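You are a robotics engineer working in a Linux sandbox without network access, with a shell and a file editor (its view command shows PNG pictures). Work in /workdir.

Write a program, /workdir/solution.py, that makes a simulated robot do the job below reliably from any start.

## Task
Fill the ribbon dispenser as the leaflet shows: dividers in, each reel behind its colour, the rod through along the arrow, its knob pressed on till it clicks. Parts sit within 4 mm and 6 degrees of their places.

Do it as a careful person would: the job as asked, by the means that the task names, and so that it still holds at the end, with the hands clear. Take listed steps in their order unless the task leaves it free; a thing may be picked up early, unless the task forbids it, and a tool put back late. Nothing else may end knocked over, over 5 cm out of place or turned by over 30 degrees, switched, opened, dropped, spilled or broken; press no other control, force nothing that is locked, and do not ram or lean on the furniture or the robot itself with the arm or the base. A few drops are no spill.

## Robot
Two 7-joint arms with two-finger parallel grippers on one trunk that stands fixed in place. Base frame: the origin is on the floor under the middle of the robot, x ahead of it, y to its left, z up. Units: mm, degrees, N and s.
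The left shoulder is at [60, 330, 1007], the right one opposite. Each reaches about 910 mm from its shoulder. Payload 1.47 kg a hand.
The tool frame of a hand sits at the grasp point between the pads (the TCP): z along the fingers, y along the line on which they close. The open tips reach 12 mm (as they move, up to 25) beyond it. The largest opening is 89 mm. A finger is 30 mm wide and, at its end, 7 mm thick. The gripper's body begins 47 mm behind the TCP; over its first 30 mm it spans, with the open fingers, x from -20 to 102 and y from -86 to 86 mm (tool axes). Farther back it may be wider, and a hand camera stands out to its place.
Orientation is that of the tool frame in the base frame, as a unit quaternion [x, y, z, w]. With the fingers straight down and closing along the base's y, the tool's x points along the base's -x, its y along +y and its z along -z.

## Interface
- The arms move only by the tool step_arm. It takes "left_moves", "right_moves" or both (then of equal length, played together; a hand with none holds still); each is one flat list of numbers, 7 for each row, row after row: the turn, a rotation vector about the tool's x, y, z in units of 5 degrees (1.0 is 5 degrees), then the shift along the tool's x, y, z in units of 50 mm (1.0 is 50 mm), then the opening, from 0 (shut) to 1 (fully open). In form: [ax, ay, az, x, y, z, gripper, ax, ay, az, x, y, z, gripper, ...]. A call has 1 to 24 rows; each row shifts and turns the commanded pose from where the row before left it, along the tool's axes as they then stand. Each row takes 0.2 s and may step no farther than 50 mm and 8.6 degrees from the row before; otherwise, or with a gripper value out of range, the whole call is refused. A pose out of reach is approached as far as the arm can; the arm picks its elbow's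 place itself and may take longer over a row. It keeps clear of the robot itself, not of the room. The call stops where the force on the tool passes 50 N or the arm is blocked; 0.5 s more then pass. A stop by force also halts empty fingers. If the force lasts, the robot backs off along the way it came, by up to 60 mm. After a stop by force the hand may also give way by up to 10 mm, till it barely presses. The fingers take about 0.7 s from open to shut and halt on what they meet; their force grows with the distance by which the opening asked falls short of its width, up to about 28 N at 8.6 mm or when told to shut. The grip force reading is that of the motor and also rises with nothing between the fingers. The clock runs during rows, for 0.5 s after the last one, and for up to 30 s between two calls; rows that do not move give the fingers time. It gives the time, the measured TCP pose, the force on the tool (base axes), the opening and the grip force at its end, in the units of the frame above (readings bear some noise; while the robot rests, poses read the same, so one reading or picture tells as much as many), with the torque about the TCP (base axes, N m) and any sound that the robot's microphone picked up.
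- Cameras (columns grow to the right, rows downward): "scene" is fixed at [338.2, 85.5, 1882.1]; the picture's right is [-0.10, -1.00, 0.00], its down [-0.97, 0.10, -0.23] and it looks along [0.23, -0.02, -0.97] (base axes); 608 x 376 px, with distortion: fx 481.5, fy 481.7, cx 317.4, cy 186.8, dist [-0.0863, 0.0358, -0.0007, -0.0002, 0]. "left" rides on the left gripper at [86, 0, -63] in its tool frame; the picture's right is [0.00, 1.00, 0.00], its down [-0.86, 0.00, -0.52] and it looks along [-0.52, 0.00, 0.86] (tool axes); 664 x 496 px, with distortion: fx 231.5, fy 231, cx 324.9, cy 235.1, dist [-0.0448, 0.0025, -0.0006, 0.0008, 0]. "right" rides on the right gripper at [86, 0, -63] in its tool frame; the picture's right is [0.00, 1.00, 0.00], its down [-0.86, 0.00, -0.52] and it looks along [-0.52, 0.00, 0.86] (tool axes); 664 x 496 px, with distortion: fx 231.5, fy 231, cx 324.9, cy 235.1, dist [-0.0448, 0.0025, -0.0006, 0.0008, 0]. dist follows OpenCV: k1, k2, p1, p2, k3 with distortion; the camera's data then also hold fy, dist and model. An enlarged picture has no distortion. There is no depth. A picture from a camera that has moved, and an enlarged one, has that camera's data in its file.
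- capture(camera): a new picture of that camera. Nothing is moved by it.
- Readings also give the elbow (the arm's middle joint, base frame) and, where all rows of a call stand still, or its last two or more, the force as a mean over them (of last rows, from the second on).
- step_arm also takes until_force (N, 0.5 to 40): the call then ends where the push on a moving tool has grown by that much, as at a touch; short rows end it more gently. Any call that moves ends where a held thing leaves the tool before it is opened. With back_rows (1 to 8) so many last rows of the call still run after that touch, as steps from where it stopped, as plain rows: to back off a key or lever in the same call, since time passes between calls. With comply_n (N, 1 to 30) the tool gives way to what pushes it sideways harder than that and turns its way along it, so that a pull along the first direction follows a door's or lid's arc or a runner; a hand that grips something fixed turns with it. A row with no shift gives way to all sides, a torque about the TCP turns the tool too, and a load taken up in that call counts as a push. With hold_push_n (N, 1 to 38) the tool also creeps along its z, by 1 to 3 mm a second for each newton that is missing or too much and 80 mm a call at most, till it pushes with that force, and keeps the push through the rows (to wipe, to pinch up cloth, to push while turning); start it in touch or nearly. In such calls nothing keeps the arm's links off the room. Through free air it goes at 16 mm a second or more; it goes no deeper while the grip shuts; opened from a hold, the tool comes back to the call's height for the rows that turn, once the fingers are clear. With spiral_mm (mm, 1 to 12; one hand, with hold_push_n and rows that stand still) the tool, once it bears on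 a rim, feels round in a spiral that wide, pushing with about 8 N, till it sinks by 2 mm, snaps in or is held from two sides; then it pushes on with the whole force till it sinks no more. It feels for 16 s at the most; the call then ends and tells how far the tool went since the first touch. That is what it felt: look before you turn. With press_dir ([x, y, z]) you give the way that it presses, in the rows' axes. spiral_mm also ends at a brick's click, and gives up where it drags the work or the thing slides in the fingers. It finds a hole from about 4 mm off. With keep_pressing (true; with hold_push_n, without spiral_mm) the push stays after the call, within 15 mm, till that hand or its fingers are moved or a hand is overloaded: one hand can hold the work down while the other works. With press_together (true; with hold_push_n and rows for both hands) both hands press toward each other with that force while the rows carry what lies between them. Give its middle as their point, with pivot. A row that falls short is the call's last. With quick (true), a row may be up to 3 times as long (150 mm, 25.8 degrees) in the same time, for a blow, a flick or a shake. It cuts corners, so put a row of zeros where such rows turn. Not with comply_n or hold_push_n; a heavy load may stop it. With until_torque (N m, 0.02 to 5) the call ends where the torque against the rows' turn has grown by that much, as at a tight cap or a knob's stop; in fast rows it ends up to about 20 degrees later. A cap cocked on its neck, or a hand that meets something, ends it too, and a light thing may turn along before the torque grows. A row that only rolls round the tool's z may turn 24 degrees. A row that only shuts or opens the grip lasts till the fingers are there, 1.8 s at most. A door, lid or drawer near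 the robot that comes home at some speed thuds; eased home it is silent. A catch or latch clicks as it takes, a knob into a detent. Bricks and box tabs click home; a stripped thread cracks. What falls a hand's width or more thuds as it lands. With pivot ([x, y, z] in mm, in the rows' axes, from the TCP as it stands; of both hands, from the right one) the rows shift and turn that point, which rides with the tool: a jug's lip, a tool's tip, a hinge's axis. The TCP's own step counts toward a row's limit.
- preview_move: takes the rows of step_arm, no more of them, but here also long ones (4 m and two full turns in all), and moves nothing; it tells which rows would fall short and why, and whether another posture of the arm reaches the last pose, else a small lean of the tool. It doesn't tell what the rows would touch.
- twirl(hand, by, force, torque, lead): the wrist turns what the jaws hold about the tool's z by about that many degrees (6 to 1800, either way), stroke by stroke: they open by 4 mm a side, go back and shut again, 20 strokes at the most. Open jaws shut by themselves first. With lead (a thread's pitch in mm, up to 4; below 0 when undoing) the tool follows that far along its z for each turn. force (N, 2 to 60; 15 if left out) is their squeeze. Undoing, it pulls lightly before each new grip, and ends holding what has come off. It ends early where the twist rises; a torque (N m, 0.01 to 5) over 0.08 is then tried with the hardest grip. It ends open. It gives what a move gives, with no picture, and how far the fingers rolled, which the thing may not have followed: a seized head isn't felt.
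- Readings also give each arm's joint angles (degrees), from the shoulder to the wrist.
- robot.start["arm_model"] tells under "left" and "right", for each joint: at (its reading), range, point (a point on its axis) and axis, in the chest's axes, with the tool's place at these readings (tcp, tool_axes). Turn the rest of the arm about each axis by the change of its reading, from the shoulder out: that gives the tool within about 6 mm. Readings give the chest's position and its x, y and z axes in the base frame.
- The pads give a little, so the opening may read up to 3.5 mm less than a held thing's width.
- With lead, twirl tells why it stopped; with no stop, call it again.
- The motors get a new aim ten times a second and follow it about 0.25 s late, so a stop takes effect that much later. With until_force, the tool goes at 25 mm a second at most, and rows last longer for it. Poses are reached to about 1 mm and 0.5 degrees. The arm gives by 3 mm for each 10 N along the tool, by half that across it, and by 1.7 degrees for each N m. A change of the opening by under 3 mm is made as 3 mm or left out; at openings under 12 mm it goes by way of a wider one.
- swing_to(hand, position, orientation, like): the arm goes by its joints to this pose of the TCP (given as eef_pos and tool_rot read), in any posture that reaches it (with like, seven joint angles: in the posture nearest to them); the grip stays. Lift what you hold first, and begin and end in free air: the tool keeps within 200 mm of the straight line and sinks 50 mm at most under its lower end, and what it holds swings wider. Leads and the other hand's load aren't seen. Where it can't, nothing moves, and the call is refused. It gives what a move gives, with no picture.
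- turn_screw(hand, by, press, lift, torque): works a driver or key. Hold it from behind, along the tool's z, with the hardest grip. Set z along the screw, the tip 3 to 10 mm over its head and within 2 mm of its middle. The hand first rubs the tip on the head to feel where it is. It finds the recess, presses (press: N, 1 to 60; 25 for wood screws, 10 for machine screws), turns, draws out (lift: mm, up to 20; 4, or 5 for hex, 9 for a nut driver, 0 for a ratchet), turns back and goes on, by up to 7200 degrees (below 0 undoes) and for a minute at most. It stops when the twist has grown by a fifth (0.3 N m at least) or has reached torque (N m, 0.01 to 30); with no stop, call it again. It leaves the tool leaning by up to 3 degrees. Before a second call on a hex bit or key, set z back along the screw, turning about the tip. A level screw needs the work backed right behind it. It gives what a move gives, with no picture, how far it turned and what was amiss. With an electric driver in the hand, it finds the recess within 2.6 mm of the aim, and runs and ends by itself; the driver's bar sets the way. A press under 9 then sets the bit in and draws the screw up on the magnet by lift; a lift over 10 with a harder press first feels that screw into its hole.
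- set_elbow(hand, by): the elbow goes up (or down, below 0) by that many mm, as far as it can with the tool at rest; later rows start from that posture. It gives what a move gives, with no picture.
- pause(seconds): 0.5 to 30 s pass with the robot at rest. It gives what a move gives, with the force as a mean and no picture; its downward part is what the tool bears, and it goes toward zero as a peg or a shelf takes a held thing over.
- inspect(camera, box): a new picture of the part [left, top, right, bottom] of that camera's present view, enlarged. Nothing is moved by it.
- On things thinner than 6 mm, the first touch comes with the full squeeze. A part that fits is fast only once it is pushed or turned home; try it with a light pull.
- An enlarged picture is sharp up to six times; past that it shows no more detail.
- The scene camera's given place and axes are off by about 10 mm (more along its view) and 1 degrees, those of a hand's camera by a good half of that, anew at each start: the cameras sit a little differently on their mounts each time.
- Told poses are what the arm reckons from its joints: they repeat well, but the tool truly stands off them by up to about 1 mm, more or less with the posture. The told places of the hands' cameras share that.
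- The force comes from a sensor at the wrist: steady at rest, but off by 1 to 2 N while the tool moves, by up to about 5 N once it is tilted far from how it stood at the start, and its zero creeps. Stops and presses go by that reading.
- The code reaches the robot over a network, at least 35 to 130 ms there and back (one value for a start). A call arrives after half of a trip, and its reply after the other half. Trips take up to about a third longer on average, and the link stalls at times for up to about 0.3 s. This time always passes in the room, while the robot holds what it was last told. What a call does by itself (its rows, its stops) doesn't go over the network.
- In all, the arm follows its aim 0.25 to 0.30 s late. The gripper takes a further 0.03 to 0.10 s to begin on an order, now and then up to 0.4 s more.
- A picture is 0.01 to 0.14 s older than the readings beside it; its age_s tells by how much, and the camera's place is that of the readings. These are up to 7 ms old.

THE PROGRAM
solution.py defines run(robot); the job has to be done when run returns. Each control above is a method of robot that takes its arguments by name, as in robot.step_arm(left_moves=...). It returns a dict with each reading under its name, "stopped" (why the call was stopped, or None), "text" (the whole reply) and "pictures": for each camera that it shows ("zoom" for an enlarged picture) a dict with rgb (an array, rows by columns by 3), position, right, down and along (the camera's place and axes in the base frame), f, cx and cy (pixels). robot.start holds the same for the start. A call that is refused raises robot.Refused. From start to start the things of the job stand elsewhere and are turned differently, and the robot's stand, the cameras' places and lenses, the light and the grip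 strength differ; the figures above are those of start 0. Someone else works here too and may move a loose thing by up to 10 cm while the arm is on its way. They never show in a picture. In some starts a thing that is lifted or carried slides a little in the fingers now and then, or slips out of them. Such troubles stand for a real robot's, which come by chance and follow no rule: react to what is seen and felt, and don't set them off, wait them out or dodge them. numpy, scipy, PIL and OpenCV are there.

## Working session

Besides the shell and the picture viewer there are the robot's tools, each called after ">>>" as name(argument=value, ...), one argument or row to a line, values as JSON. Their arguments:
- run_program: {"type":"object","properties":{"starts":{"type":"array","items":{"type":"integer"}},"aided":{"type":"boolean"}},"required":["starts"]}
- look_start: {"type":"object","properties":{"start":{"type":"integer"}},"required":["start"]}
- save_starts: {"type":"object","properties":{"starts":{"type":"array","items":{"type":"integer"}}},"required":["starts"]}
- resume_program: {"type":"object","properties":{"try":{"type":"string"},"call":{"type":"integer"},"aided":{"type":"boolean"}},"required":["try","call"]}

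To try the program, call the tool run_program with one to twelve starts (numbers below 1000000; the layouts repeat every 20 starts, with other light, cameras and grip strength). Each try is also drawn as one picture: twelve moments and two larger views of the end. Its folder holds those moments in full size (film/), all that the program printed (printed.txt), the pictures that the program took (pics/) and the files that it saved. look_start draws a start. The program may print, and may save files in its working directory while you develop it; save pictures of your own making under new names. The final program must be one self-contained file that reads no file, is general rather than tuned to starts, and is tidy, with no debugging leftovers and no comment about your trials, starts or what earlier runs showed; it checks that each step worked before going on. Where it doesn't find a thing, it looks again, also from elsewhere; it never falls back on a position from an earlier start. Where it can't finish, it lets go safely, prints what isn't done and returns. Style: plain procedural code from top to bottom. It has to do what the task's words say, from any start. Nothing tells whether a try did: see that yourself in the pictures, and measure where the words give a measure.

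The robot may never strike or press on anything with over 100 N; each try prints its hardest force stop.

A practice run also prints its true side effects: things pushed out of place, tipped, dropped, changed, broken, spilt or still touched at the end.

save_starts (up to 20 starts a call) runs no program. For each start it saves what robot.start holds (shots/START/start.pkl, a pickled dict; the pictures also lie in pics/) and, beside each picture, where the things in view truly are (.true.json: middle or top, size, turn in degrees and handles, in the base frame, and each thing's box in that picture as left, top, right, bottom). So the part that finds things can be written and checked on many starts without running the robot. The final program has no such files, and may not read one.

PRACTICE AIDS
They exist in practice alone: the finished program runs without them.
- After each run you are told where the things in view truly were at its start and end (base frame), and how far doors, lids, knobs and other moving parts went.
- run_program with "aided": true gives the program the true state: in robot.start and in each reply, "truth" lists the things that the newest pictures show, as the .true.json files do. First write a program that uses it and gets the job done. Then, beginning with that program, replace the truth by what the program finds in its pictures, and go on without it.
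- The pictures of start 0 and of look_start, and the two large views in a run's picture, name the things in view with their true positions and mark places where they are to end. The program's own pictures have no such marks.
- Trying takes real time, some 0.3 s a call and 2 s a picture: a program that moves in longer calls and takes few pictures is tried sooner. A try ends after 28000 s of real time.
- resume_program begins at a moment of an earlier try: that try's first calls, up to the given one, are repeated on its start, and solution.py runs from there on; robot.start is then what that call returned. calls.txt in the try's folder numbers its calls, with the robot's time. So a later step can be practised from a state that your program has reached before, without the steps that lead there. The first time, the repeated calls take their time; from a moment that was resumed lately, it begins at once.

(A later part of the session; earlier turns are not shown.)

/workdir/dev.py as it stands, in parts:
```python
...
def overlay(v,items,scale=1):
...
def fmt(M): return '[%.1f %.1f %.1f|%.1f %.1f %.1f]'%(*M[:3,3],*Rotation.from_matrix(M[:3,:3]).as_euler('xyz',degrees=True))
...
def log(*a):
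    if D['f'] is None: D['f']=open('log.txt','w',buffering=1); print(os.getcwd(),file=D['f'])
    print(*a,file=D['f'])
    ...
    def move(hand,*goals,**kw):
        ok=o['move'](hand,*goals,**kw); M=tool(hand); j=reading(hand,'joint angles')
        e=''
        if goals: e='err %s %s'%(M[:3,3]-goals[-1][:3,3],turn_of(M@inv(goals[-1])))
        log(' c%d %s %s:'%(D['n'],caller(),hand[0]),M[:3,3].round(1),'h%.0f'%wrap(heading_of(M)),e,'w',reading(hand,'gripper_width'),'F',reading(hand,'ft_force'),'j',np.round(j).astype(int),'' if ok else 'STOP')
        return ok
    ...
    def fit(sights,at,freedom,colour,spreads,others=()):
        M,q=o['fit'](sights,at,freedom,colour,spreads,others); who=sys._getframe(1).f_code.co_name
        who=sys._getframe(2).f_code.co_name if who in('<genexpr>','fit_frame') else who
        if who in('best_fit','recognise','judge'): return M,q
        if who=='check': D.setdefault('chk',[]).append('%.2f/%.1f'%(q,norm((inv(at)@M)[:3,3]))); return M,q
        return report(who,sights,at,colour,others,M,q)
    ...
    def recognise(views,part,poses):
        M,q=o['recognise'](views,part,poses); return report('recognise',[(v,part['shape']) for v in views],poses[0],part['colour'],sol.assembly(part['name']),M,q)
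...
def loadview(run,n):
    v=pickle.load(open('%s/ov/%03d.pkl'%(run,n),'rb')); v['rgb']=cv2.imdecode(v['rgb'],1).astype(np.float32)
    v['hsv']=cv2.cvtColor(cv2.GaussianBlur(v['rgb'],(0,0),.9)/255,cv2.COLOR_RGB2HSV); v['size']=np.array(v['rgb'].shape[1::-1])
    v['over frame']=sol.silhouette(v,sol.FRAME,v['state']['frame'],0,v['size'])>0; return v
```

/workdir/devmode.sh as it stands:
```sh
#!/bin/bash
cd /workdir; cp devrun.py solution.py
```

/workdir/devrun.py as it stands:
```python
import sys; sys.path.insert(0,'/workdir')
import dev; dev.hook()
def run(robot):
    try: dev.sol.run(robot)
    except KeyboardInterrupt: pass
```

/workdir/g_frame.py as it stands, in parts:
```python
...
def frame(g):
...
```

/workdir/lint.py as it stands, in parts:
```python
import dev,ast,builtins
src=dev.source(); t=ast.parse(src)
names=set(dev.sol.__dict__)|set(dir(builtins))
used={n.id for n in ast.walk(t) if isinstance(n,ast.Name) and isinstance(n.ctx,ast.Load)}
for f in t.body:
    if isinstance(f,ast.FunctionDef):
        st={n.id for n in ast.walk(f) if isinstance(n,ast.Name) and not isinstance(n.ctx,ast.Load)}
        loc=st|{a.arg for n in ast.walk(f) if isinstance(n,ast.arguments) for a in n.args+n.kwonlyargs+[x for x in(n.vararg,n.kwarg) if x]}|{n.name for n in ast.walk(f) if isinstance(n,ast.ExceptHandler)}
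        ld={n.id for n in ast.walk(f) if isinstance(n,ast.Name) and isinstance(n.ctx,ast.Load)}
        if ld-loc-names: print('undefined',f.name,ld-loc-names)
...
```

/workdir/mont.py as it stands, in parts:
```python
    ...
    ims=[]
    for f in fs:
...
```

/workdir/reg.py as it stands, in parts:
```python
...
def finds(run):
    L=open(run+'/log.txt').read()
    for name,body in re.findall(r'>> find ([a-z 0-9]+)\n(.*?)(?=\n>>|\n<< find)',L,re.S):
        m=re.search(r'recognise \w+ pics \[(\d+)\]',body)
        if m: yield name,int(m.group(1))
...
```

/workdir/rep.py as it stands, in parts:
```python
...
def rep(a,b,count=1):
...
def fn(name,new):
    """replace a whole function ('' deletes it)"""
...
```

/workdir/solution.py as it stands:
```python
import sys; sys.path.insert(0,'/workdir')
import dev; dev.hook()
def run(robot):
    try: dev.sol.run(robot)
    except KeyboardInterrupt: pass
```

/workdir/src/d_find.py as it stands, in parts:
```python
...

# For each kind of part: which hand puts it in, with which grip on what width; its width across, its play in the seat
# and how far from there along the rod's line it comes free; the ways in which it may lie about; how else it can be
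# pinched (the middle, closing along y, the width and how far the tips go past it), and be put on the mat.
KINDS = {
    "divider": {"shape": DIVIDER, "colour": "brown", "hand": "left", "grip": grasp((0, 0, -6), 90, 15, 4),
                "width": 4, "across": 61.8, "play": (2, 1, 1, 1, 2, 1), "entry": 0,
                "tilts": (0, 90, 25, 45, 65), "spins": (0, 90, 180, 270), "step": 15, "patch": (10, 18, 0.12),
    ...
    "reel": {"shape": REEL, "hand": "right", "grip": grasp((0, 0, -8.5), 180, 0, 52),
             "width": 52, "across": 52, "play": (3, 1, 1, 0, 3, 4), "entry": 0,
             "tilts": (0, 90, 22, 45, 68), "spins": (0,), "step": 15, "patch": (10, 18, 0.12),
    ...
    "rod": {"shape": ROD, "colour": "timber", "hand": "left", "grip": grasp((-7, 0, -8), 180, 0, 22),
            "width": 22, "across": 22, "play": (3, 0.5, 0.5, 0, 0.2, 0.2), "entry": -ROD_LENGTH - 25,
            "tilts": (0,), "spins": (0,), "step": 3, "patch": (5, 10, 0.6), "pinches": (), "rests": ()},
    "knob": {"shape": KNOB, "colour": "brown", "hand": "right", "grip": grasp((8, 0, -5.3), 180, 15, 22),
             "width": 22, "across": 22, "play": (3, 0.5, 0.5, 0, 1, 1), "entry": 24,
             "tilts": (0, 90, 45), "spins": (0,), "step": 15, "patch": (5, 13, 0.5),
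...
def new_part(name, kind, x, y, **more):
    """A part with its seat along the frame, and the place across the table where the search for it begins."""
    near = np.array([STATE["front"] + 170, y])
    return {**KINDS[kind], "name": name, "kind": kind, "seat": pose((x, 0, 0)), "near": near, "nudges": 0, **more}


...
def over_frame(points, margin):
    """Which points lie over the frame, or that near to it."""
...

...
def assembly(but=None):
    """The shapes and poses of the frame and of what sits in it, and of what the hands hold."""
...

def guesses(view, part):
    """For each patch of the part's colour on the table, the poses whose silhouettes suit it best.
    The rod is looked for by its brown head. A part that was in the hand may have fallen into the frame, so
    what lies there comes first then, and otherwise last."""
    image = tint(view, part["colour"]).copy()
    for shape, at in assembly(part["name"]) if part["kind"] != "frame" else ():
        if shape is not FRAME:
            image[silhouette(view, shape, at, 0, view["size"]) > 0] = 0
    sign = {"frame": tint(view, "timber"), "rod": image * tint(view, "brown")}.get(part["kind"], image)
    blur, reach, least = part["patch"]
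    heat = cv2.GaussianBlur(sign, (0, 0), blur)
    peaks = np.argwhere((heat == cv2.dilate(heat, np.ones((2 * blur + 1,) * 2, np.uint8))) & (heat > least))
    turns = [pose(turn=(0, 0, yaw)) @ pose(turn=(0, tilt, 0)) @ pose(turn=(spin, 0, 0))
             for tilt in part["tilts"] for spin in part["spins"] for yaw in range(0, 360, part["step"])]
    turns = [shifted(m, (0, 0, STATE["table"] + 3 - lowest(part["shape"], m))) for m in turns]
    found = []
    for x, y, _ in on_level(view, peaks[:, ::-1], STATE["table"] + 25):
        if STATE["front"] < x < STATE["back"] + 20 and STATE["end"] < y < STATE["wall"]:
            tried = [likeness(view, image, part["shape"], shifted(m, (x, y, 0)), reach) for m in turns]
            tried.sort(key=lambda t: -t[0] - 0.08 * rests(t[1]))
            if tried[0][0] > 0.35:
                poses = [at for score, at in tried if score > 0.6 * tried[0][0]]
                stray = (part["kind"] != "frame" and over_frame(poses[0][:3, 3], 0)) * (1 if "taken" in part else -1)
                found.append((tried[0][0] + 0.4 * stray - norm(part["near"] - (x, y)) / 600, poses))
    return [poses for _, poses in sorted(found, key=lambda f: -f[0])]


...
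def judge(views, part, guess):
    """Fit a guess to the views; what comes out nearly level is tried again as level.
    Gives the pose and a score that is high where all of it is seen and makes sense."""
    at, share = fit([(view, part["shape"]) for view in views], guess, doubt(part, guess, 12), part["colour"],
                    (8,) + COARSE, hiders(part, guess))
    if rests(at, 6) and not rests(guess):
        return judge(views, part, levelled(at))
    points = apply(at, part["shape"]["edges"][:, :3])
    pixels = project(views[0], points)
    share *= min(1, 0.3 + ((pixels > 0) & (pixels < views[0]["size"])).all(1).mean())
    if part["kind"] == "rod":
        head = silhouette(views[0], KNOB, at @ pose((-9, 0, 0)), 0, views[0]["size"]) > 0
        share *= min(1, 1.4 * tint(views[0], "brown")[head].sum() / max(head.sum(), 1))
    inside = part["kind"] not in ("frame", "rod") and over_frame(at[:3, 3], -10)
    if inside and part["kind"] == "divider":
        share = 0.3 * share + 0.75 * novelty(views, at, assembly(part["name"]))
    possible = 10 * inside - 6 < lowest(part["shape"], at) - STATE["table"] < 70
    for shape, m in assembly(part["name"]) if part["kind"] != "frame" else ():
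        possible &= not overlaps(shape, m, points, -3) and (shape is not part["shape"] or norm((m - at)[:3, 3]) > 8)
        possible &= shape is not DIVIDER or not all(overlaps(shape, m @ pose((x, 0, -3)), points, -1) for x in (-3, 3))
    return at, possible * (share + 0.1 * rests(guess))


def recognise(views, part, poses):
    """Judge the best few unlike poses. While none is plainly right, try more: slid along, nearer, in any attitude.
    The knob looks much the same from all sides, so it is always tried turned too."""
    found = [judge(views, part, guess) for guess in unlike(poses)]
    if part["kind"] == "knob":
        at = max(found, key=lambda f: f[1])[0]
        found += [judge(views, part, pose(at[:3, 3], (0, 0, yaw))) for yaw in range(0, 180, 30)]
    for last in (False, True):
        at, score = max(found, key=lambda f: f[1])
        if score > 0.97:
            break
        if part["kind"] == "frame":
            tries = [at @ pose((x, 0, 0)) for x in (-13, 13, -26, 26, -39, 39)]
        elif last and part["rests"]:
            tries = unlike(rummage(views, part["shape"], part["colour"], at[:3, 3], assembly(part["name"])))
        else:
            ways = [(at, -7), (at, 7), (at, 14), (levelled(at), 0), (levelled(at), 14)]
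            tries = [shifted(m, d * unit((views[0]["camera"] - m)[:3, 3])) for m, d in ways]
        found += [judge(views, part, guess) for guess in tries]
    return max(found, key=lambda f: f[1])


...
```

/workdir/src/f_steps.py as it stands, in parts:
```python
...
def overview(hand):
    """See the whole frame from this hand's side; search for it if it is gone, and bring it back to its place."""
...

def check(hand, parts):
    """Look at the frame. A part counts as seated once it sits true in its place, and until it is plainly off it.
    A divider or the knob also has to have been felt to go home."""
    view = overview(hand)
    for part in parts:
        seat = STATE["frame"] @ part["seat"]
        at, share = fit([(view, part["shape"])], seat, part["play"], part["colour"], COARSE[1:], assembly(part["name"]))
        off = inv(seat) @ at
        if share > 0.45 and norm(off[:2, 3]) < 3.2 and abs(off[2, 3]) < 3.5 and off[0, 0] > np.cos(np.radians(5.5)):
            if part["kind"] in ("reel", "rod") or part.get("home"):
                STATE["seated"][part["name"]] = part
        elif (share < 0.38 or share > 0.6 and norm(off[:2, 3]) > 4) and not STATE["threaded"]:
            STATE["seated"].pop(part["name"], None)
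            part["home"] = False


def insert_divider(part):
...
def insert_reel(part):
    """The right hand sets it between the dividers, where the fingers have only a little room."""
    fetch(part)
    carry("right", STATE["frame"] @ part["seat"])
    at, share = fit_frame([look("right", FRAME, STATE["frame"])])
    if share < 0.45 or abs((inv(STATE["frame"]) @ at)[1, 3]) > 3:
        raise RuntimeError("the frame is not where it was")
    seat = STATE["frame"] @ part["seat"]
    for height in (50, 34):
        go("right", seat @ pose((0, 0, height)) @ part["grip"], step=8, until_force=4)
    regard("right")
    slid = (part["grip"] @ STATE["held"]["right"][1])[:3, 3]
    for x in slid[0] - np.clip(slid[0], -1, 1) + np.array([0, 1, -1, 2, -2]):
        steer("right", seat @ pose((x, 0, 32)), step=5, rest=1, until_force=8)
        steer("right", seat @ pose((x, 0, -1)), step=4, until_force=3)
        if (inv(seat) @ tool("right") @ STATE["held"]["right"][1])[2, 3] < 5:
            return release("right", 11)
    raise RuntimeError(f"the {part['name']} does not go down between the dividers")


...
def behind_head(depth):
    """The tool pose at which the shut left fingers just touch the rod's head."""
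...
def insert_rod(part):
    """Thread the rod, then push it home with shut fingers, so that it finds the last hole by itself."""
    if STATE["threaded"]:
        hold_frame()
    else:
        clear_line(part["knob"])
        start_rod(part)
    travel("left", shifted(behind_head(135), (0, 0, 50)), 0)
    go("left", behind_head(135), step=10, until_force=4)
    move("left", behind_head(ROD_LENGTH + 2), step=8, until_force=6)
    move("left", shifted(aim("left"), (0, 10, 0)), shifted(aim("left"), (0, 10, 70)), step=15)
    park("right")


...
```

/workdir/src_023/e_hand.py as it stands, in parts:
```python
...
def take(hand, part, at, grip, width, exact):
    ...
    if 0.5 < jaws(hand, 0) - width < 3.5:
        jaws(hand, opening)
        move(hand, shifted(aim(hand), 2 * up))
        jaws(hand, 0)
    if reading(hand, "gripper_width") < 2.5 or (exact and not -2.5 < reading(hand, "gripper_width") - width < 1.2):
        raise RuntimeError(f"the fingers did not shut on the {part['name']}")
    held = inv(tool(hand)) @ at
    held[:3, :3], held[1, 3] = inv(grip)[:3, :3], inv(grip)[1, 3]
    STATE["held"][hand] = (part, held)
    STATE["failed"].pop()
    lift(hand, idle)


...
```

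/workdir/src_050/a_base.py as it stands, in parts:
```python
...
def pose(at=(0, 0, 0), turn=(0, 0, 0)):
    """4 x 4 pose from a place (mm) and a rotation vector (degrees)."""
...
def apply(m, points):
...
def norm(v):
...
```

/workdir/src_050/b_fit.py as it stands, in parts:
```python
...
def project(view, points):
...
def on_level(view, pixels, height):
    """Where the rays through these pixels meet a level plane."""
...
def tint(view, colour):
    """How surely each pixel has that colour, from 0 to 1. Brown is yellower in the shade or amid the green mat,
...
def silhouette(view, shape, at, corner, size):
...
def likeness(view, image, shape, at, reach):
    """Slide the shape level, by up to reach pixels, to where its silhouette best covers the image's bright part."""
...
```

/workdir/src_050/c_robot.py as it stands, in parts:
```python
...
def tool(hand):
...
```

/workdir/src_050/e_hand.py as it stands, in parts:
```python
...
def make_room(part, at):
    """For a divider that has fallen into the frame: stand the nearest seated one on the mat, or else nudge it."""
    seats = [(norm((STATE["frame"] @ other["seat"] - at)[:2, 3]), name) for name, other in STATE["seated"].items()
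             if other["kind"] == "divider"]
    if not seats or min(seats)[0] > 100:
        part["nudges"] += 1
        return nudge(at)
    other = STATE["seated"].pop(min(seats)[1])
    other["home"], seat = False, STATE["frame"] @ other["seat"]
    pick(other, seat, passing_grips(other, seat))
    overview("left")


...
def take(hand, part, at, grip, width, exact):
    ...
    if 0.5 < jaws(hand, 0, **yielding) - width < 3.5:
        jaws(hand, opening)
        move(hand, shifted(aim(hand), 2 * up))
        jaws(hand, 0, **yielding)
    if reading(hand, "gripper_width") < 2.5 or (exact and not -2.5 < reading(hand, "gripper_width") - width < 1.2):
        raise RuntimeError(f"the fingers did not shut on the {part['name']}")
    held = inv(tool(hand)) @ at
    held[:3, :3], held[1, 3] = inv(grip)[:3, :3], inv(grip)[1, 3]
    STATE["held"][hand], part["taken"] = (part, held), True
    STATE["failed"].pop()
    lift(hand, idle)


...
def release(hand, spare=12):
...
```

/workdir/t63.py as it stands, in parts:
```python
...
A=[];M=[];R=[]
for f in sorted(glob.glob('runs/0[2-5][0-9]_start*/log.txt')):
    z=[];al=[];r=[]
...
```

```bash
cd /workdir; sed -n 586,660p runs/050_start1006/log.txt | grep -v -E '^ c[0-9]+ (travel|release)' | cut -c1-170; ls runs/050_start1006/ov/*.pkl | sed 's/.*\///; s/.pkl//' | awk '$1>486 && $1<600' | tr '\n' ' '
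```

```text
 fit123 locate_frame:start_rod FRAME pics [486] q0.27 [596.5 -29.5 778.6|-0.2 0.5 -89.9] moved [-13.51 1.29 0.43|0.00 0.02 0.06] vs truth [   1.5 -155.5    1.6] yaw -90.0
 fit124 locate_frame:start_rod FRAME pics [486] q0.36 [596.4 9.3 779.1|-0.2 0.5 -89.9] moved [-52.36 1.23 0.56|-0.00 0.02 0.11] vs truth [   1.4 -116.6    2.1] yaw -90.0 
 c487 start_rod l: [594.1 362.6 795.6] h90 err [-0.53  0.36 -0.17] [-0.11 -0.03  0.19] w 21.8 F [0.5, -0.1, -0.7] j [ -2  26  -2 113   0  42  87] 
 fit125 locate_frame:witness FRAME pics [490] q0.28 [596.7 -39.5 778.1|-0.2 0.4 -90.1] moved [-3.76 1.88 0.10|-0.00 -0.00 -0.17] vs truth [   1.7 -164.5    2.1] yaw -90.0
 fit126 locate_frame:witness FRAME pics [490] q0.42 [596.8 -2.7 778.3|-0.2 0.4 -90.1] moved [-40.56 2.00 0.01|-0.01 -0.01 -0.14] vs truth [   1.8 -127.7    2.3] yaw -90.0
>> let_go
PRINT Trouble: the frame is not where it was.
   ! call 493 stopped in row 4 (left hand): the force on the tool changed by as much as was asked; the commanded pose now lies on the row's line, as far along as the tool
 c493 let_go l: [594.1 362.4 785.1] h90 err [-0.26 -0.02 45.08] [0.27 0.15 0.09] w 21.8 F [0.5, -0.6, -0.9] j [ -1  27  -2 113   0  40  87] STOP
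>> check left
 fit127 locate_frame:overview FRAME pics [501] q0.22 [595.9 -26.5 777.7|-0.2 0.4 -89.5] moved [-16.73 1.04 -0.42|0.00 -0.00 0.40] vs truth [   0.8 -151.5    1.7] yaw -90.
 fit128 locate_frame:overview FRAME pics [501] q0.27 [595.8 -17.6 777.7|-0.2 0.4 -89.5] moved [-25.64 1.00 -0.44|0.00 -0.01 0.40] vs truth [   0.8 -142.6    1.7] yaw -90.
>> let_go
PRINT Trouble: the frame is not where it was.
>> find frame
 fit129 recognise FRAME pics [507] q0.18 [588.1 -318.9 778.7|-0.0 -0.0 21.1] moved [-0.55 -4.48 -0.31|-0.03 -0.01 1.05] vs truth [  -6.9 -443.9    2.7] yaw -90.0 tilt 0
 fit130 recognise FRAME pics [508] q0.73 [493.8 -301.1 776.7|-0.2 0.0 90.2] moved [-64.60 40.84 -2.35|-0.22 -0.15 74.20] vs truth [-101.2 -426.1    0.7] yaw -90.0 tilt 0
 c509 find l: [ 494.9 -262.5  958.7] h0 err [  5.9  133.59  28.68] [-0.27  0.07  0.31] w 88.7 F [0.2, -1.2, 0.0] j [ 56  65   7  21 -19  86  59] STOP
 fit131 recognise FRAME pics [508, 510] q0.41 [586.0 -219.9 773.4|0.0 0.0 -179.9] moved [80.90 -92.47 -3.62|0.22 -0.17 89.95] vs truth [  -9.  -344.9   -2.6] yaw -90.0 ti
 fit132 recognise FRAME pics [514] q0.18 [567.2 302.6 778.3|0.1 0.0 13.1] moved [-4.40 65.29 -0.76|0.07 -0.08 -146.94] vs truth [-27.8 177.6   2.3] yaw -90.0 tilt 0
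 fit133 recognise FRAME pics [520] q0.71 [496.4 -300.2 776.1|-0.1 0.2 90.2] moved [-9.33 1.20 -2.90|-0.09 0.22 -1.82] vs truth [ -98.6 -425.2    0.1] yaw -90.0 tilt 0
 c521 find r: [ 488.6 -395.3  928.7] h0 err [-0.4  -0.08 -1.32] [ 0.23 -0.06  0.03] w 88.7 F [0.7, -0.5, 0.7] j [ 11 -14 -21 143  -4  36  -6] 
 fit134 recognise FRAME pics [520, 522] q0.67 [495.4 -335.3 774.4|-0.4 0.3 90.2] moved [-35.02 1.07 -1.85|-0.30 0.10 -0.02] vs truth [ -99.5 -460.3   -1.6] yaw -90.0 tilt
<< find [495.4 -335.3 774.4|-0.4 0.3 90.2]
>> move_frame
>> workplace
>> survey
<< [('front', 389), ('back', 772), ('wall', 636), ('end', -691)]
<< workplace [489.0 34.0 776.0|0.0 0.0 -90.0]
 fit135 locate_frame:move_frame FRAME pics [536] q0.61 [491.1 -316.7 775.8|-0.0 0.0 -89.9] moved [-18.53 -4.30 1.44|-0.01 0.01 -0.01] vs truth [-103.9 -441.7   -0.2] yaw 
 fit136 locate_frame:move_frame FRAME pics [536] q0.61 [491.1 -316.7 775.8|-0.0 0.0 -89.9] moved [-18.53 -4.30 1.44|-0.01 0.01 -0.01] vs truth [-103.9 -441.7   -0.2] yaw 
 c537 move_frame r: [ 491.3 -316.5  823.4] h90 err [0.21 0.23 0.18] [ 0.07  0.08 -0.14] w 88.7 F [1.0, -0.3, -0.4] j [  9   6  -7 136   1  38 -89] 
 fit137 locate_frame:move_frame FRAME pics [538] q0.34 [492.3 -308.5 775.7|-0.0 0.0 -89.8] moved [-8.23 1.24 -0.15|0.00 -0.00 0.02] vs truth [-102.7 -433.5   -0.3] yaw -9
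 fit138 locate_frame:move_frame FRAME pics [538] q0.34 [492.3 -308.5 775.7|-0.0 0.0 -89.8] moved [-8.23 1.24 -0.15|0.00 -0.00 0.02] vs truth [-102.7 -433.5   -0.3] yaw -9
>> let_go
PRINT Trouble: the frame is not where it was.
>> find frame
 fit139 recognise FRAME pics [547] q0.68 [495.6 -308.1 775.6|-0.2 0.0 90.1] moved [-0.83 1.71 -3.39|-0.18 0.00 2.06] vs truth [ -99.4 -433.1   -0.4] yaw -90.0 tilt 0
 c548 find r: [ 488.2 -404.   929.9] h-0 err [-0.8  -0.88 -0.12] [ 0.03  0.05 -0.23] w 88.7 F [0.8, -0.4, 0.6] j [  4 -14 -14 142  -1  36 -10] 
 fit140 recognise FRAME pics [547, 549] q0.60 [495.7 -338.8 776.3|-0.1 0.1 90.1] moved [-30.71 -0.10 0.67|0.05 0.06 0.01] vs truth [ -99.3 -463.8    0.3] yaw -90.0 tilt 0
 fit141 recognise FRAME pics [556] q0.68 [495.7 -317.6 775.8|-0.0 0.1 90.0] moved [5.55 1.52 -3.25|-0.05 0.09 2.01] vs truth [ -99.2 -442.6   -0.2] yaw -90.0 tilt 0
 c557 find r: [ 488.7 -222.7  930.4] h0 err [-0.3  -0.08  0.38] [0.1  0.05 0.13] w 88.7 F [0.8, -0.6, 1.1] j [ -3 -12  18 141   0  37  15] 
 fit142 recognise FRAME pics [556, 558] q0.68 [495.1 -282.8 774.9|-0.3 0.3 90.2] moved [34.80 0.67 -0.86|-0.29 0.16 0.15] vs truth [ -99.9 -407.9   -1.1] yaw -90.0 tilt 0
<< find [495.1 -282.8 774.9|-0.3 0.3 90.2]
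>> move_frame
>> workplace
>> survey
490 501 506 507 508 510 513 514 519 520 522 527 532 536 538 546 547 549 552 555 556 558 563 568 573 580 581 583 586 587 589 592 593 596 597 599 
```

```bash
cd /workdir; cat > t64.py <<'E'
from dev import *
import sys
run='runs/050_start1006'
def setup(v):
    STATE.update(v['state']); STATE['held']={}
    STATE['seated']={n:{'name':n,'kind':k,'seat':s,'shape':KINDS[k]['shape']} for n,k,s in v['seated']}
ims=[]
for n in (506,513,519):
    v=loadview(run,n); setup(v); part=new_part('frame','frame',0,-20)
    G=guesses(v,part)
    print(n,v['camera'][:3,3],[fmt(g[0]) for g in G])
    a=overlay(v,[(FRAME,g[0]) for g in G]); ims+=[a,cv2.cvtColor(np.uint8(255*tint(v,'timber')),cv2.COLOR_GRAY2BGR),cv2.cvtColor(np.uint8(255*tint(v,'frame')),cv2.COLOR_GRAY2BGR)]
im=np.vstack([np.hstack(ims[3*i:3*i+3]) for i in range(3)]); print(im.shape); cv2.imwrite('my/t64.png',cv2.resize(im,None,fx=1500/im.shape[1],fy=1500/im.shape[1],interpolation=cv2.INTER_AREA))
E
python t64.py
```

```text
506 [ 575.32   30.73 1111.41] ['[587.1 -314.5 779.0|0.0 0.0 20.0]', '[567.1 -322.5 779.0|0.0 0.0 16.0]', '[585.4 365.5 779.0|0.0 0.0 160.0]']
513 [ 575.81   30.   1111.16] ['[586.0 -319.7 779.0|0.0 0.0 16.0]', '[584.8 362.3 779.0|0.0 0.0 160.0]']
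519 [ 573.69 -139.91 1093.4 ] ['[497.3 -290.9 779.0|0.0 0.0 92.0]']
(1494, 1992, 3)
```

View /workdir/my/t64.png

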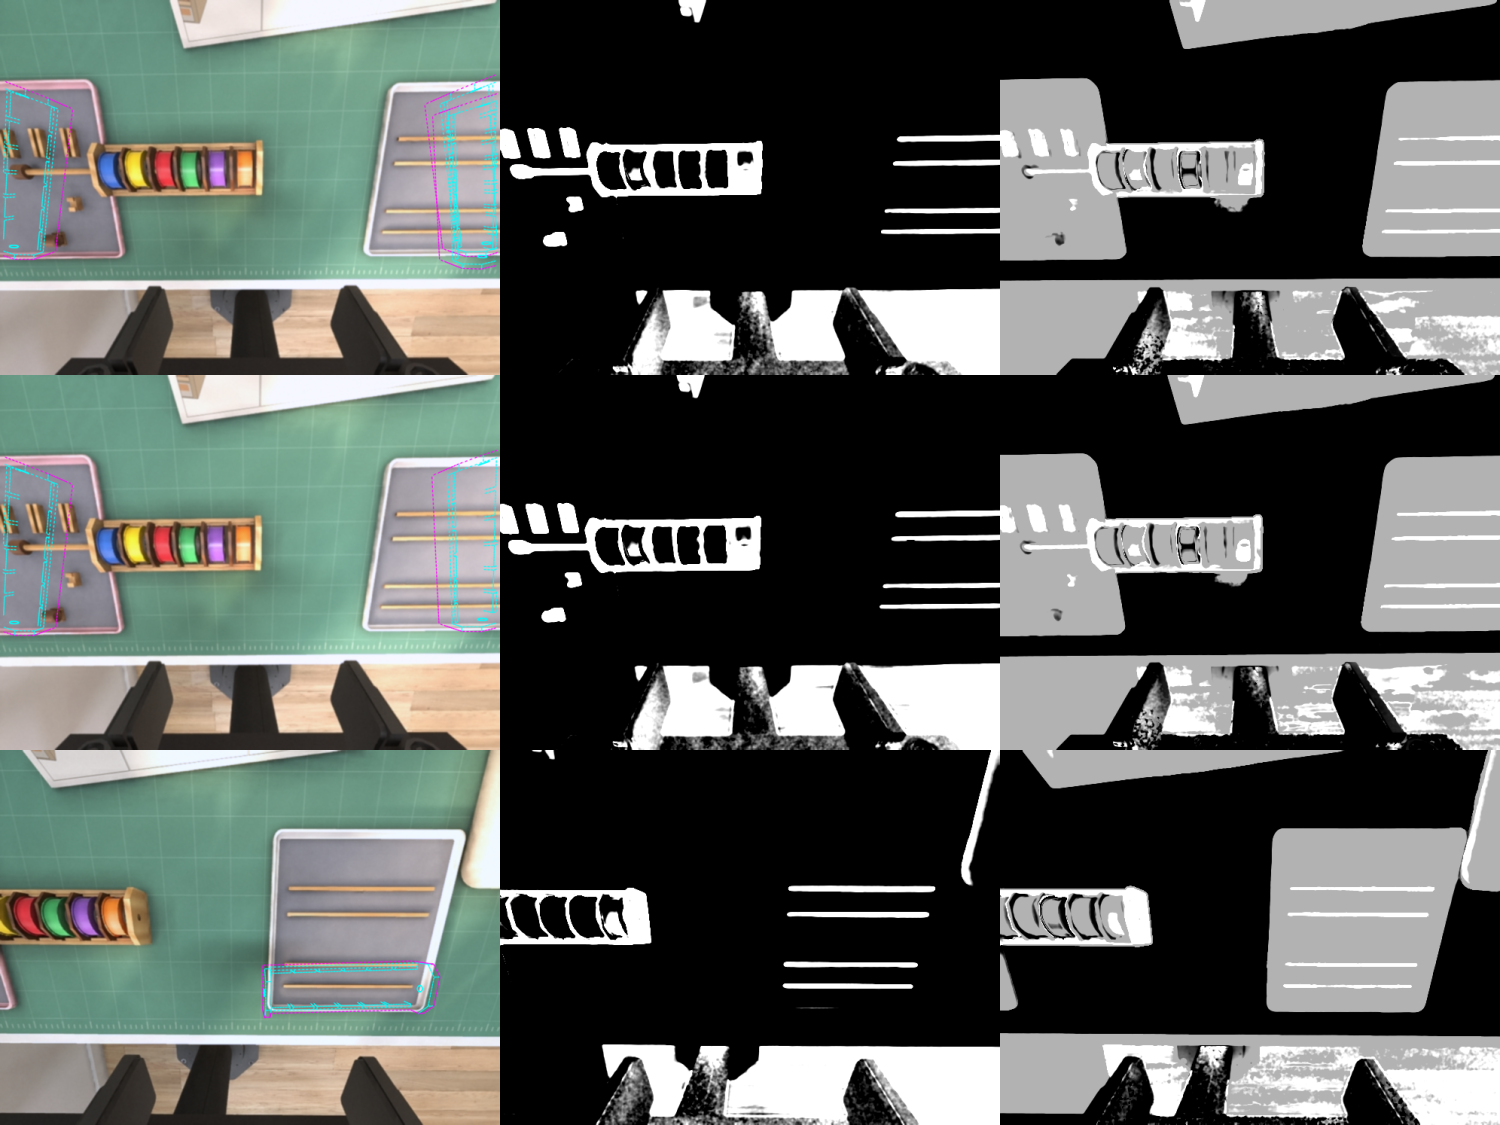

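```bash
cd /workdir; cat > t65.py <<'E'
from dev import *
exec(open('t64.py').read().split('ims=[]')[0])
for n in (506,513):
    v=loadview(run,n); setup(v); part=new_part('frame','frame',0,-20)
    heat=cv2.GaussianBlur(tint(v,'timber'),(0,0),30)
    peaks=np.argwhere((heat==cv2.dilate(heat,np.ones((61,61),np.uint8)))&(heat>.12))
    print(v['size'],v['f'])
    for p,(x,y,_) in zip(peaks,on_level(v,peaks[:,::-1],765)):
        t=max((likeness(v,tint(v,'frame'),FRAME,pose((x,y,779),(0,0,yaw)),90) for yaw in range(0,360,4)),key=lambda t:t[0])
        print(p,heat[tuple(p)].round(2),round(x),round(y),round(t[0],2),fmt(t[1]))
E
python t65.py
```

```text
[664 498] 286.3
[  0 255] 0.22 798 95 0.25 [778.1 13.9 779.0|0.0 0.0 100.0]
[199   0] 0.41 626 395 0.39 [585.4 365.5 779.0|0.0 0.0 160.0]
[200 663] 0.18 619 -346 0.41 [587.1 -314.5 779.0|0.0 0.0 20.0]
[226 315] 0.43 595 41 0.31 [596.9 83.9 779.0|0.0 0.0 92.0]
[227 191] 0.35 594 184 0.35 [581.3 268.3 779.0|0.0 0.0 4.0]
[291 619] 0.16 518 -326 0.35 [567.1 -322.6 779.0|0.0 0.0 16.0]
[443 249] 0.79 302 140 0.3 [280.2 130.0 779.0|0.0 0.0 96.0]
[443 404] 0.77 301 -82 0.28 [368.4 -94.9 779.0|0.0 0.0 92.0]
[476 663] 0.99 243 -466 0.45 [305.8 -405.9 779.0|0.0 0.0 20.0]
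[664 498] 286.3
[  0 253] 0.23 798 95 0.25 [777.5 13.3 779.0|0.0 0.0 100.0]
[201   0] 0.41 624 392 0.39 [584.8 362.3 779.0|0.0 0.0 160.0]
[201 640] 0.17 617 -324 0.4 [586.0 -319.7 779.0|0.0 0.0 16.0]
[227 313] 0.43 593 41 0.3 [596.8 84.1 779.0|0.0 0.0 92.0]
[228 189] 0.35 593 184 0.35 [580.5 267.0 779.0|0.0 0.0 4.0]
[291 663] 0.16 516 -382 0.35 [561.6 -327.8 779.0|0.0 0.0 20.0]
[442 405] 0.76 302 -84 0.29 [367.6 -92.7 779.0|0.0 0.0 92.0]
[445 248] 0.79 299 140 0.31 [280.1 116.1 779.0|0.0 0.0 88.0]
[478 663] 0.99 236 -471 0.47 [306.2 -408.7 779.0|0.0 0.0 20.0]
```

```bash
cd /workdir; cat > e3.py <<'E'
from rep import *
rep('''def guesses(view, part):''','''def paint(view, part):
    """How surely each pixel has the part's colour; the frame also has those of the reels in it."""
    reels = [other["colour"] for other in STATE["seated"].values() if other["kind"] == "reel"]
    return np.max([tint(view, c) for c in (("timber", *reels) if part["kind"] == "frame" else (part["colour"],))], 0)


def guesses(view, part):''')
rep('''    image = tint(view, part["colour"]).copy()
''','''    image = paint(view, part)
''')
rep('''    sign = {"frame": tint(view, "timber"), "rod": image * tint(view, "brown")}.get(part["kind"], image)
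''','''    sign = image * tint(view, "brown") if part["kind"] == "rod" else image
''')
rep('''    inside = part["kind"] not in ("frame", "rod") and over_frame(at[:3, 3], -10)
    if inside and''','''    if part["kind"] == "frame":
        body = silhouette(views[0], FRAME, at, 0, views[0]["size"]) > 0
        share *= min(1, 2 * paint(views[0], part)[body].sum() / max(body.sum(), 1))
    inside = part["kind"] not in ("frame", "rod") and over_frame(at[:3, 3], -10)
    if inside and''')
E
python e3.py; python lint.py
cat > t66.py <<'E'
import os,sys,re,glob
from multiprocessing import Pool
from dev import *
cv2.setNumThreads(1)
def setup(v):
    STATE.update(v['state']); STATE['held']={}
    STATE['seated']={n:{'name':n,'kind':k,'seat':s,'shape':KINDS[k]['shape'],'colour':n.split()[0]} for n,k,s in v['seated']}
def job(a):
    run,n,tag=a
    v=loadview(run,n); setup(v); T=[t for t in v['truth'] if 'frame' in t['name']]
    if not T: return None
    c=np.array(T[0]['centre']); M=pose(c+(0,0,8),(0,0,T[0]['yaw']))
    px=project(v,apply(M,np.vstack(FRAME['corners'])))
    if not ((px>0)&(px<v['size'])).all(): return None
    part=new_part('frame','frame',0,c[1]+40); G=guesses(v,part)
    k=next((i for i,g in enumerate(G) if norm((g[0][:3,3]-c)[:2])<50 and abs(g[0][:3,0]@M[:3,0])>.95),-1)
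    body=silhouette(v,FRAME,M,0,v['size'])>0
    cov=paint(v,part)[body].mean() if hasattr(sol,'paint') else 0
    return tag,run[5:],n,k,round(norm((G[k][0][:3,3]-c)[:2])) if k>=0 else -1,round(float(cov),2),len(G)
J=[]
for f in sorted(glob.glob('runs/0[2-5][0-9]_start*/log.txt')):
    run=os.path.dirname(f); L=open(f).read().splitlines(); P=sorted(int(os.path.basename(p)[:-4]) for p in glob.glob(run+'/ov/*.pkl'))
    for key,tag in(('>> find frame','empty'),('>> find red reel','half'),('>> find orange reel','nearly'),('>> find knob','full')):
        i=next((i for i,l in enumerate(L) if l.startswith(key)),None)
        if i is None: continue
        m=next((m for l in L[i:] if (m:=re.search(r'recognise \w+ pics \[(\d+)\]',l))),None)
        if m and int(m[1]) in P: J.append((run,P[P.index(int(m[1]))-1],tag))
J+=[('runs/050_start1006',n,'drag') for n in(506,513)]
with Pool(8) as p: R=[r for r in p.map(job,J) if r]
for tag in('empty','half','nearly','full','drag'):
    r=[x for x in R if x[0]==tag]
    if r: print(tag,len(r),'first',sum(x[3]==0 for x in r),'missed',[x[1:3] for x in r if x[3]<0][:8],'dist',np.percentile([x[4] for x in r],[50,90,100]),'cover',np.sort([x[5] for x in r])[:6])
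E
nproc; time python t66.py; SRC=src_050 python t66.py
```

```text
1646 lines
2multiprocessing.pool.RemoteTraceback: 
"""
Traceback (most recent call last):
  File "/workdir/t66.py", line 15, in job
    part=new_part('frame','frame',0,c[1]+40); G=guesses(v,part)
                                                ~~~~~~~^^^^^^^^
  File "sol", line 794, in guesses
    if STATE["front"] < x < STATE["back"] + 20 and STATE["end"] < y < STATE["wall"]:
                                                   ~~~~~^^^^^^^
KeyError: 'end'
"""

The above exception was the direct cause of the following exception:

Traceback (most recent call last):
  File "/workdir/t66.py", line 29, in <module>
    with Pool(8) as p: R=[r for r in p.map(job,J) if r]
                                     ~~~~~^^^^^^^
KeyError: 'end'

real	0m43.038s
user	1m22.219s
sys	0m0.747s
multiprocessing.pool.RemoteTraceback: 
"""
Traceback (most recent call last):
  File "/workdir/t66.py", line 15, in job
    part=new_part('frame','frame',0,c[1]+40); G=guesses(v,part)
                                                ~~~~~~~^^^^^^^^
  File "sol", line 788, in guesses
    if STATE["front"] < x < STATE["back"] + 20 and STATE["end"] < y < STATE["wall"]:
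                                                   ~~~~~^^^^^^^
KeyError: 'end'
"""

The above exception was the direct cause of the following exception:

Traceback (most recent call last):
  File "/workdir/t66.py", line 29, in <module>
    with Pool(8) as p: R=[r for r in p.map(job,J) if r]
                                     ~~~~~^^^^^^^
KeyError: 'end'
```

```bash
cd /workdir; sed -i "s/STATE.update(v\['state'\]); STATE\['held'\]={}/STATE.update(v['state']); STATE['held']={}; STATE['end']=STATE.get('end') or -700/; s/Pool(8)/Pool(2)/" t66.py; time python t66.py; SRC=src_050 python t66.py
```

```text
empty 104 first 104 missed [] dist [ 8. 15. 19.] cover [0.67 0.67 0.69 0.7  0.76 0.76]
half 40 first 40 missed [] dist [2. 3. 4.] cover [0.76 0.8  0.82 0.85 0.85 0.85]
nearly 41 first 41 missed [] dist [3. 5. 6.] cover [0.78 0.79 0.79 0.8  0.81 0.82]
drag 2 first 2 missed [] dist [1.  1.8 2. ] cover [0.89 0.89]
empty 104 first 104 missed [] dist [10. 17. 24.] cover [0. 0. 0. 0. 0. 0.]
half 40 first 14 missed [('022_start11', 321), ('022_start2', 312), ('022_start6', 319), ('023_start100', 303), ('023_start101', 289), ('023_start102', 293), ('023_start107', 309), ('023_start108', 293)] dist [-1.  47.2 50. ] cover [0. 0. 0. 0. 0. 0.]
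nearly 41 first 31 missed [('022_start11', 394), ('022_start6', 394), ('023_start101', 367), ('023_start102', 371), ('023_start109', 369), ('024_start110', 385), ('024_start113', 380), ('029_start129', 392)] dist [ 4. 15. 42.] cover [0. 0. 0. 0. 0. 0.]
drag 2 first 0 missed [('050_start1006', 506), ('050_start1006', 513)] dist [-1. -1. -1.] cover [0. 0.]
real	2m24.741s
user	4m30.868s
sys	0m1.941s
```

```bash
cd /workdir; cat > t67.py <<'E'
exec(open('t66.py').read().split('def job')[0])
def job(a):
    run,n,tag=a
    v=loadview(run,n); setup(v); T=[t for t in v['truth'] if 'frame' in t['name']]
    if not T: return None
    c=np.array(T[0]['centre']); M=pose(c+(0,0,8),(0,0,T[0]['yaw']))
    px=project(v,apply(M,np.vstack(FRAME['corners'])))
    if not ((px>0)&(px<v['size'])).all(): return None
    STATE['frame']=pose((40,-70,0))@STATE['frame']
    part=new_part('frame','frame',0,c[1]+40); G=guesses(v,part)
    at,q=recognise([v],part,G[0])
    return tag,round(q,2),round(norm((at-M)[:3,3]),1)
exec('J=[]'+open('t66.py').read().split('J=[]')[1].split('with Pool')[0])
J=[j for j in J if j[2]!='empty'][::4]+J[-2:]
with Pool(2) as p: R=[r for r in p.map(job,J) if r]
print(R)
v=loadview('runs/050_start1006',520); setup(v); part=new_part('frame','frame',0,0); print(judge([v],part,pose((496.4,-300.2,776),(0,0,90.2)))[1])
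E
time python t67.py
```

```text
[('half', np.float64(1.06), 1.6), ('nearly', np.float64(1.06), 0.2), ('half', np.float64(0.92), 1.9), ('nearly', np.float64(1.06), 1.1), ('half', np.float64(1.05), 1.1), ('half', np.float64(0.91), 2.3), ('half', np.float64(1.06), 0.8), ('nearly', np.float64(1.09), 0.8), ('half', np.float64(0.94), 0.8), ('nearly', np.float64(0.98), 2.3), ('half', np.float64(0.96), 1.2), ('nearly', np.float64(1.07), 1.0), ('half', np.float64(0.9), 1.0), ('nearly', np.float64(0.99), 1.0), ('nearly', np.float64(1.08), 0.7), ('half', np.float64(0.98), 1.2), ('nearly', np.float64(1.09), 0.6), ('half', np.float64(0.9), 1.6), ('nearly', np.float64(1.07), 0.8), ('half', np.float64(0.89), 1.9), ('nearly', np.float64(0.88), 1.3), ('drag', np.float64(0.99), 0.6), ('drag', np.float64(0.98), 0.3)]
0.25030478315648985
real	0m29.823s
user	0m51.641s
sys	0m0.539s
```

```bash
cd /workdir; cat > e4.py <<'E'
from rep import *
fn('check','''
def check(hand, parts):
    """Look at the frame. A part counts as seated once it sits true in its place, and until it is plainly off it.
    It also has to have been felt to go home, unless it is a reel or the rod and shows clearly."""
    view = overview(hand)
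    for part in parts:
        seat = STATE["frame"] @ part["seat"]
        at, share = fit([(view, part["shape"])], seat, part["play"], part["colour"], COARSE[1:], assembly(part["name"]))
        off = inv(seat) @ at
        true = norm(off[:2, 3]) < 3.2 and abs(off[2, 3]) < 3.5 and off[0, 0] > np.cos(np.radians(5.5))
        if true and share > (part["faint"] + 0.07 if part["home"] else 0.45 if part["kind"] in ("reel", "rod") else 1):
            STATE["seated"][part["name"]] = part
        elif (share < part["faint"] or share > 0.6 and norm(off[:2, 3]) > 4) and not STATE["threaded"]:
            STATE["seated"].pop(part["name"], None)
            part["home"] = False
''')
rep('''[2, 3] < 5:
            return release("right", 11)''','''[2, 3] < 5:
            part["home"] = True
            return release("right", 11)''')
rep('''    move("left", behind_head(ROD_LENGTH + 2), step=8, until_force=6)
''','''    if move("left", behind_head(ROD_LENGTH - 6), step=8, until_force=6):
        move("left", behind_head(ROD_LENGTH + 3), step=2, until_force=6)
    part["home"] = norm((tool("left") - behind_head(ROD_LENGTH))[:3, 3]) < 3.5
''')
rep('''    STATE["held"][hand], part["taken"] = (part, held), True
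''','''    STATE["held"][hand] = (part, held)
    part.update(taken=True, home=False)
''')
rep('''    other = STATE["seated"].pop(min(seats)[1])
    other["home"], seat = False, STATE["frame"] @ other["seat"]
''','''    other = STATE["seated"].pop(min(seats)[1])
    seat = STATE["frame"] @ other["seat"]
''')
rep('''    near = np.array([STATE["front"] + 170, y])
    return {**KINDS[kind], "name": name, "kind": kind, "seat": pose((x, 0, 0)), "near": near, "nudges": 0, **more}
''','''    return {**KINDS[kind], "name": name, "kind": kind, "seat": pose((x, 0, 0)), "taken": False, "home": False,
            "near": np.array([STATE["front"] + 170, y]), "nudges": 0, **more}
''')
rep('''(1 if "taken" in part else -1)''','''(1 if part["taken"] else -1)''')
rep('''# For each kind of part: which hand puts it in, with which grip on what width; its width across, its play in the seat
# and how far from there along the rod's line it comes free; the ways in which it may lie about; how else it can be
# pinched (the middle, closing along y, the width and how far the tips go past it), and be put on the mat.''',
'''# For each kind of part: which hand puts it in, with which grip on what width; its width across, its play in the seat,
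# how far from there along the rod's line it comes free, and the least share of its outline that shows there; the ways
# in which it may lie about; how else it can be pinched (the middle, closing along y, the width and how far the tips
# go past it), and be put on the mat.''')
rep('''"play": (2, 1, 1, 1, 2, 1), "entry": 0,''','''"play": (2, 1, 1, 1, 2, 1), "entry": 0, "faint": 0.36,''')
rep('''"play": (3, 1, 1, 0, 3, 4), "entry": 0,''','''"play": (3, 1, 1, 0, 3, 4), "entry": 0, "faint": 0.09,''')
rep('''"entry": -ROD_LENGTH - 25,''','''"entry": -ROD_LENGTH - 25, "faint": 0.14,''')
rep('''"play": (3, 0.5, 0.5, 0, 1, 1), "entry": 24,''','''"play": (3, 0.5, 0.5, 0, 1, 1), "entry": 24, "faint": 0.36,''')
E
python e4.py; python lint.py; grep -n '"home"\|"taken"' src/*.py; ls inject.json; ./devmode.sh
```

```text
1651 lines
src/d_find.py:36:    return {**KINDS[kind], "name": name, "kind": kind, "seat": pose((x, 0, 0)), "taken": False, "home": False,
src/d_find.py:128:                stray = (part["kind"] != "frame" and over_frame(poses[0][:3, 3], 0)) * (1 if part["taken"] else -1)
src/f_steps.py:109:        if true and share > (part["faint"] + 0.07 if part["home"] else 0.45 if part["kind"] in ("reel", "rod") else 1):
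src/f_steps.py:113:            part["home"] = False
src/f_steps.py:133:                part["home"], STATE["line"] = True, STATE["frame"][2, 3]
src/f_steps.py:154:            part["home"] = True
src/f_steps.py:226:    part["home"] = norm((tool("left") - behind_head(ROD_LENGTH))[:3, 3]) < 3.5
src/f_steps.py:250:            part["home"] = Truels: cannot access 'inject.json': No such file or directory
```

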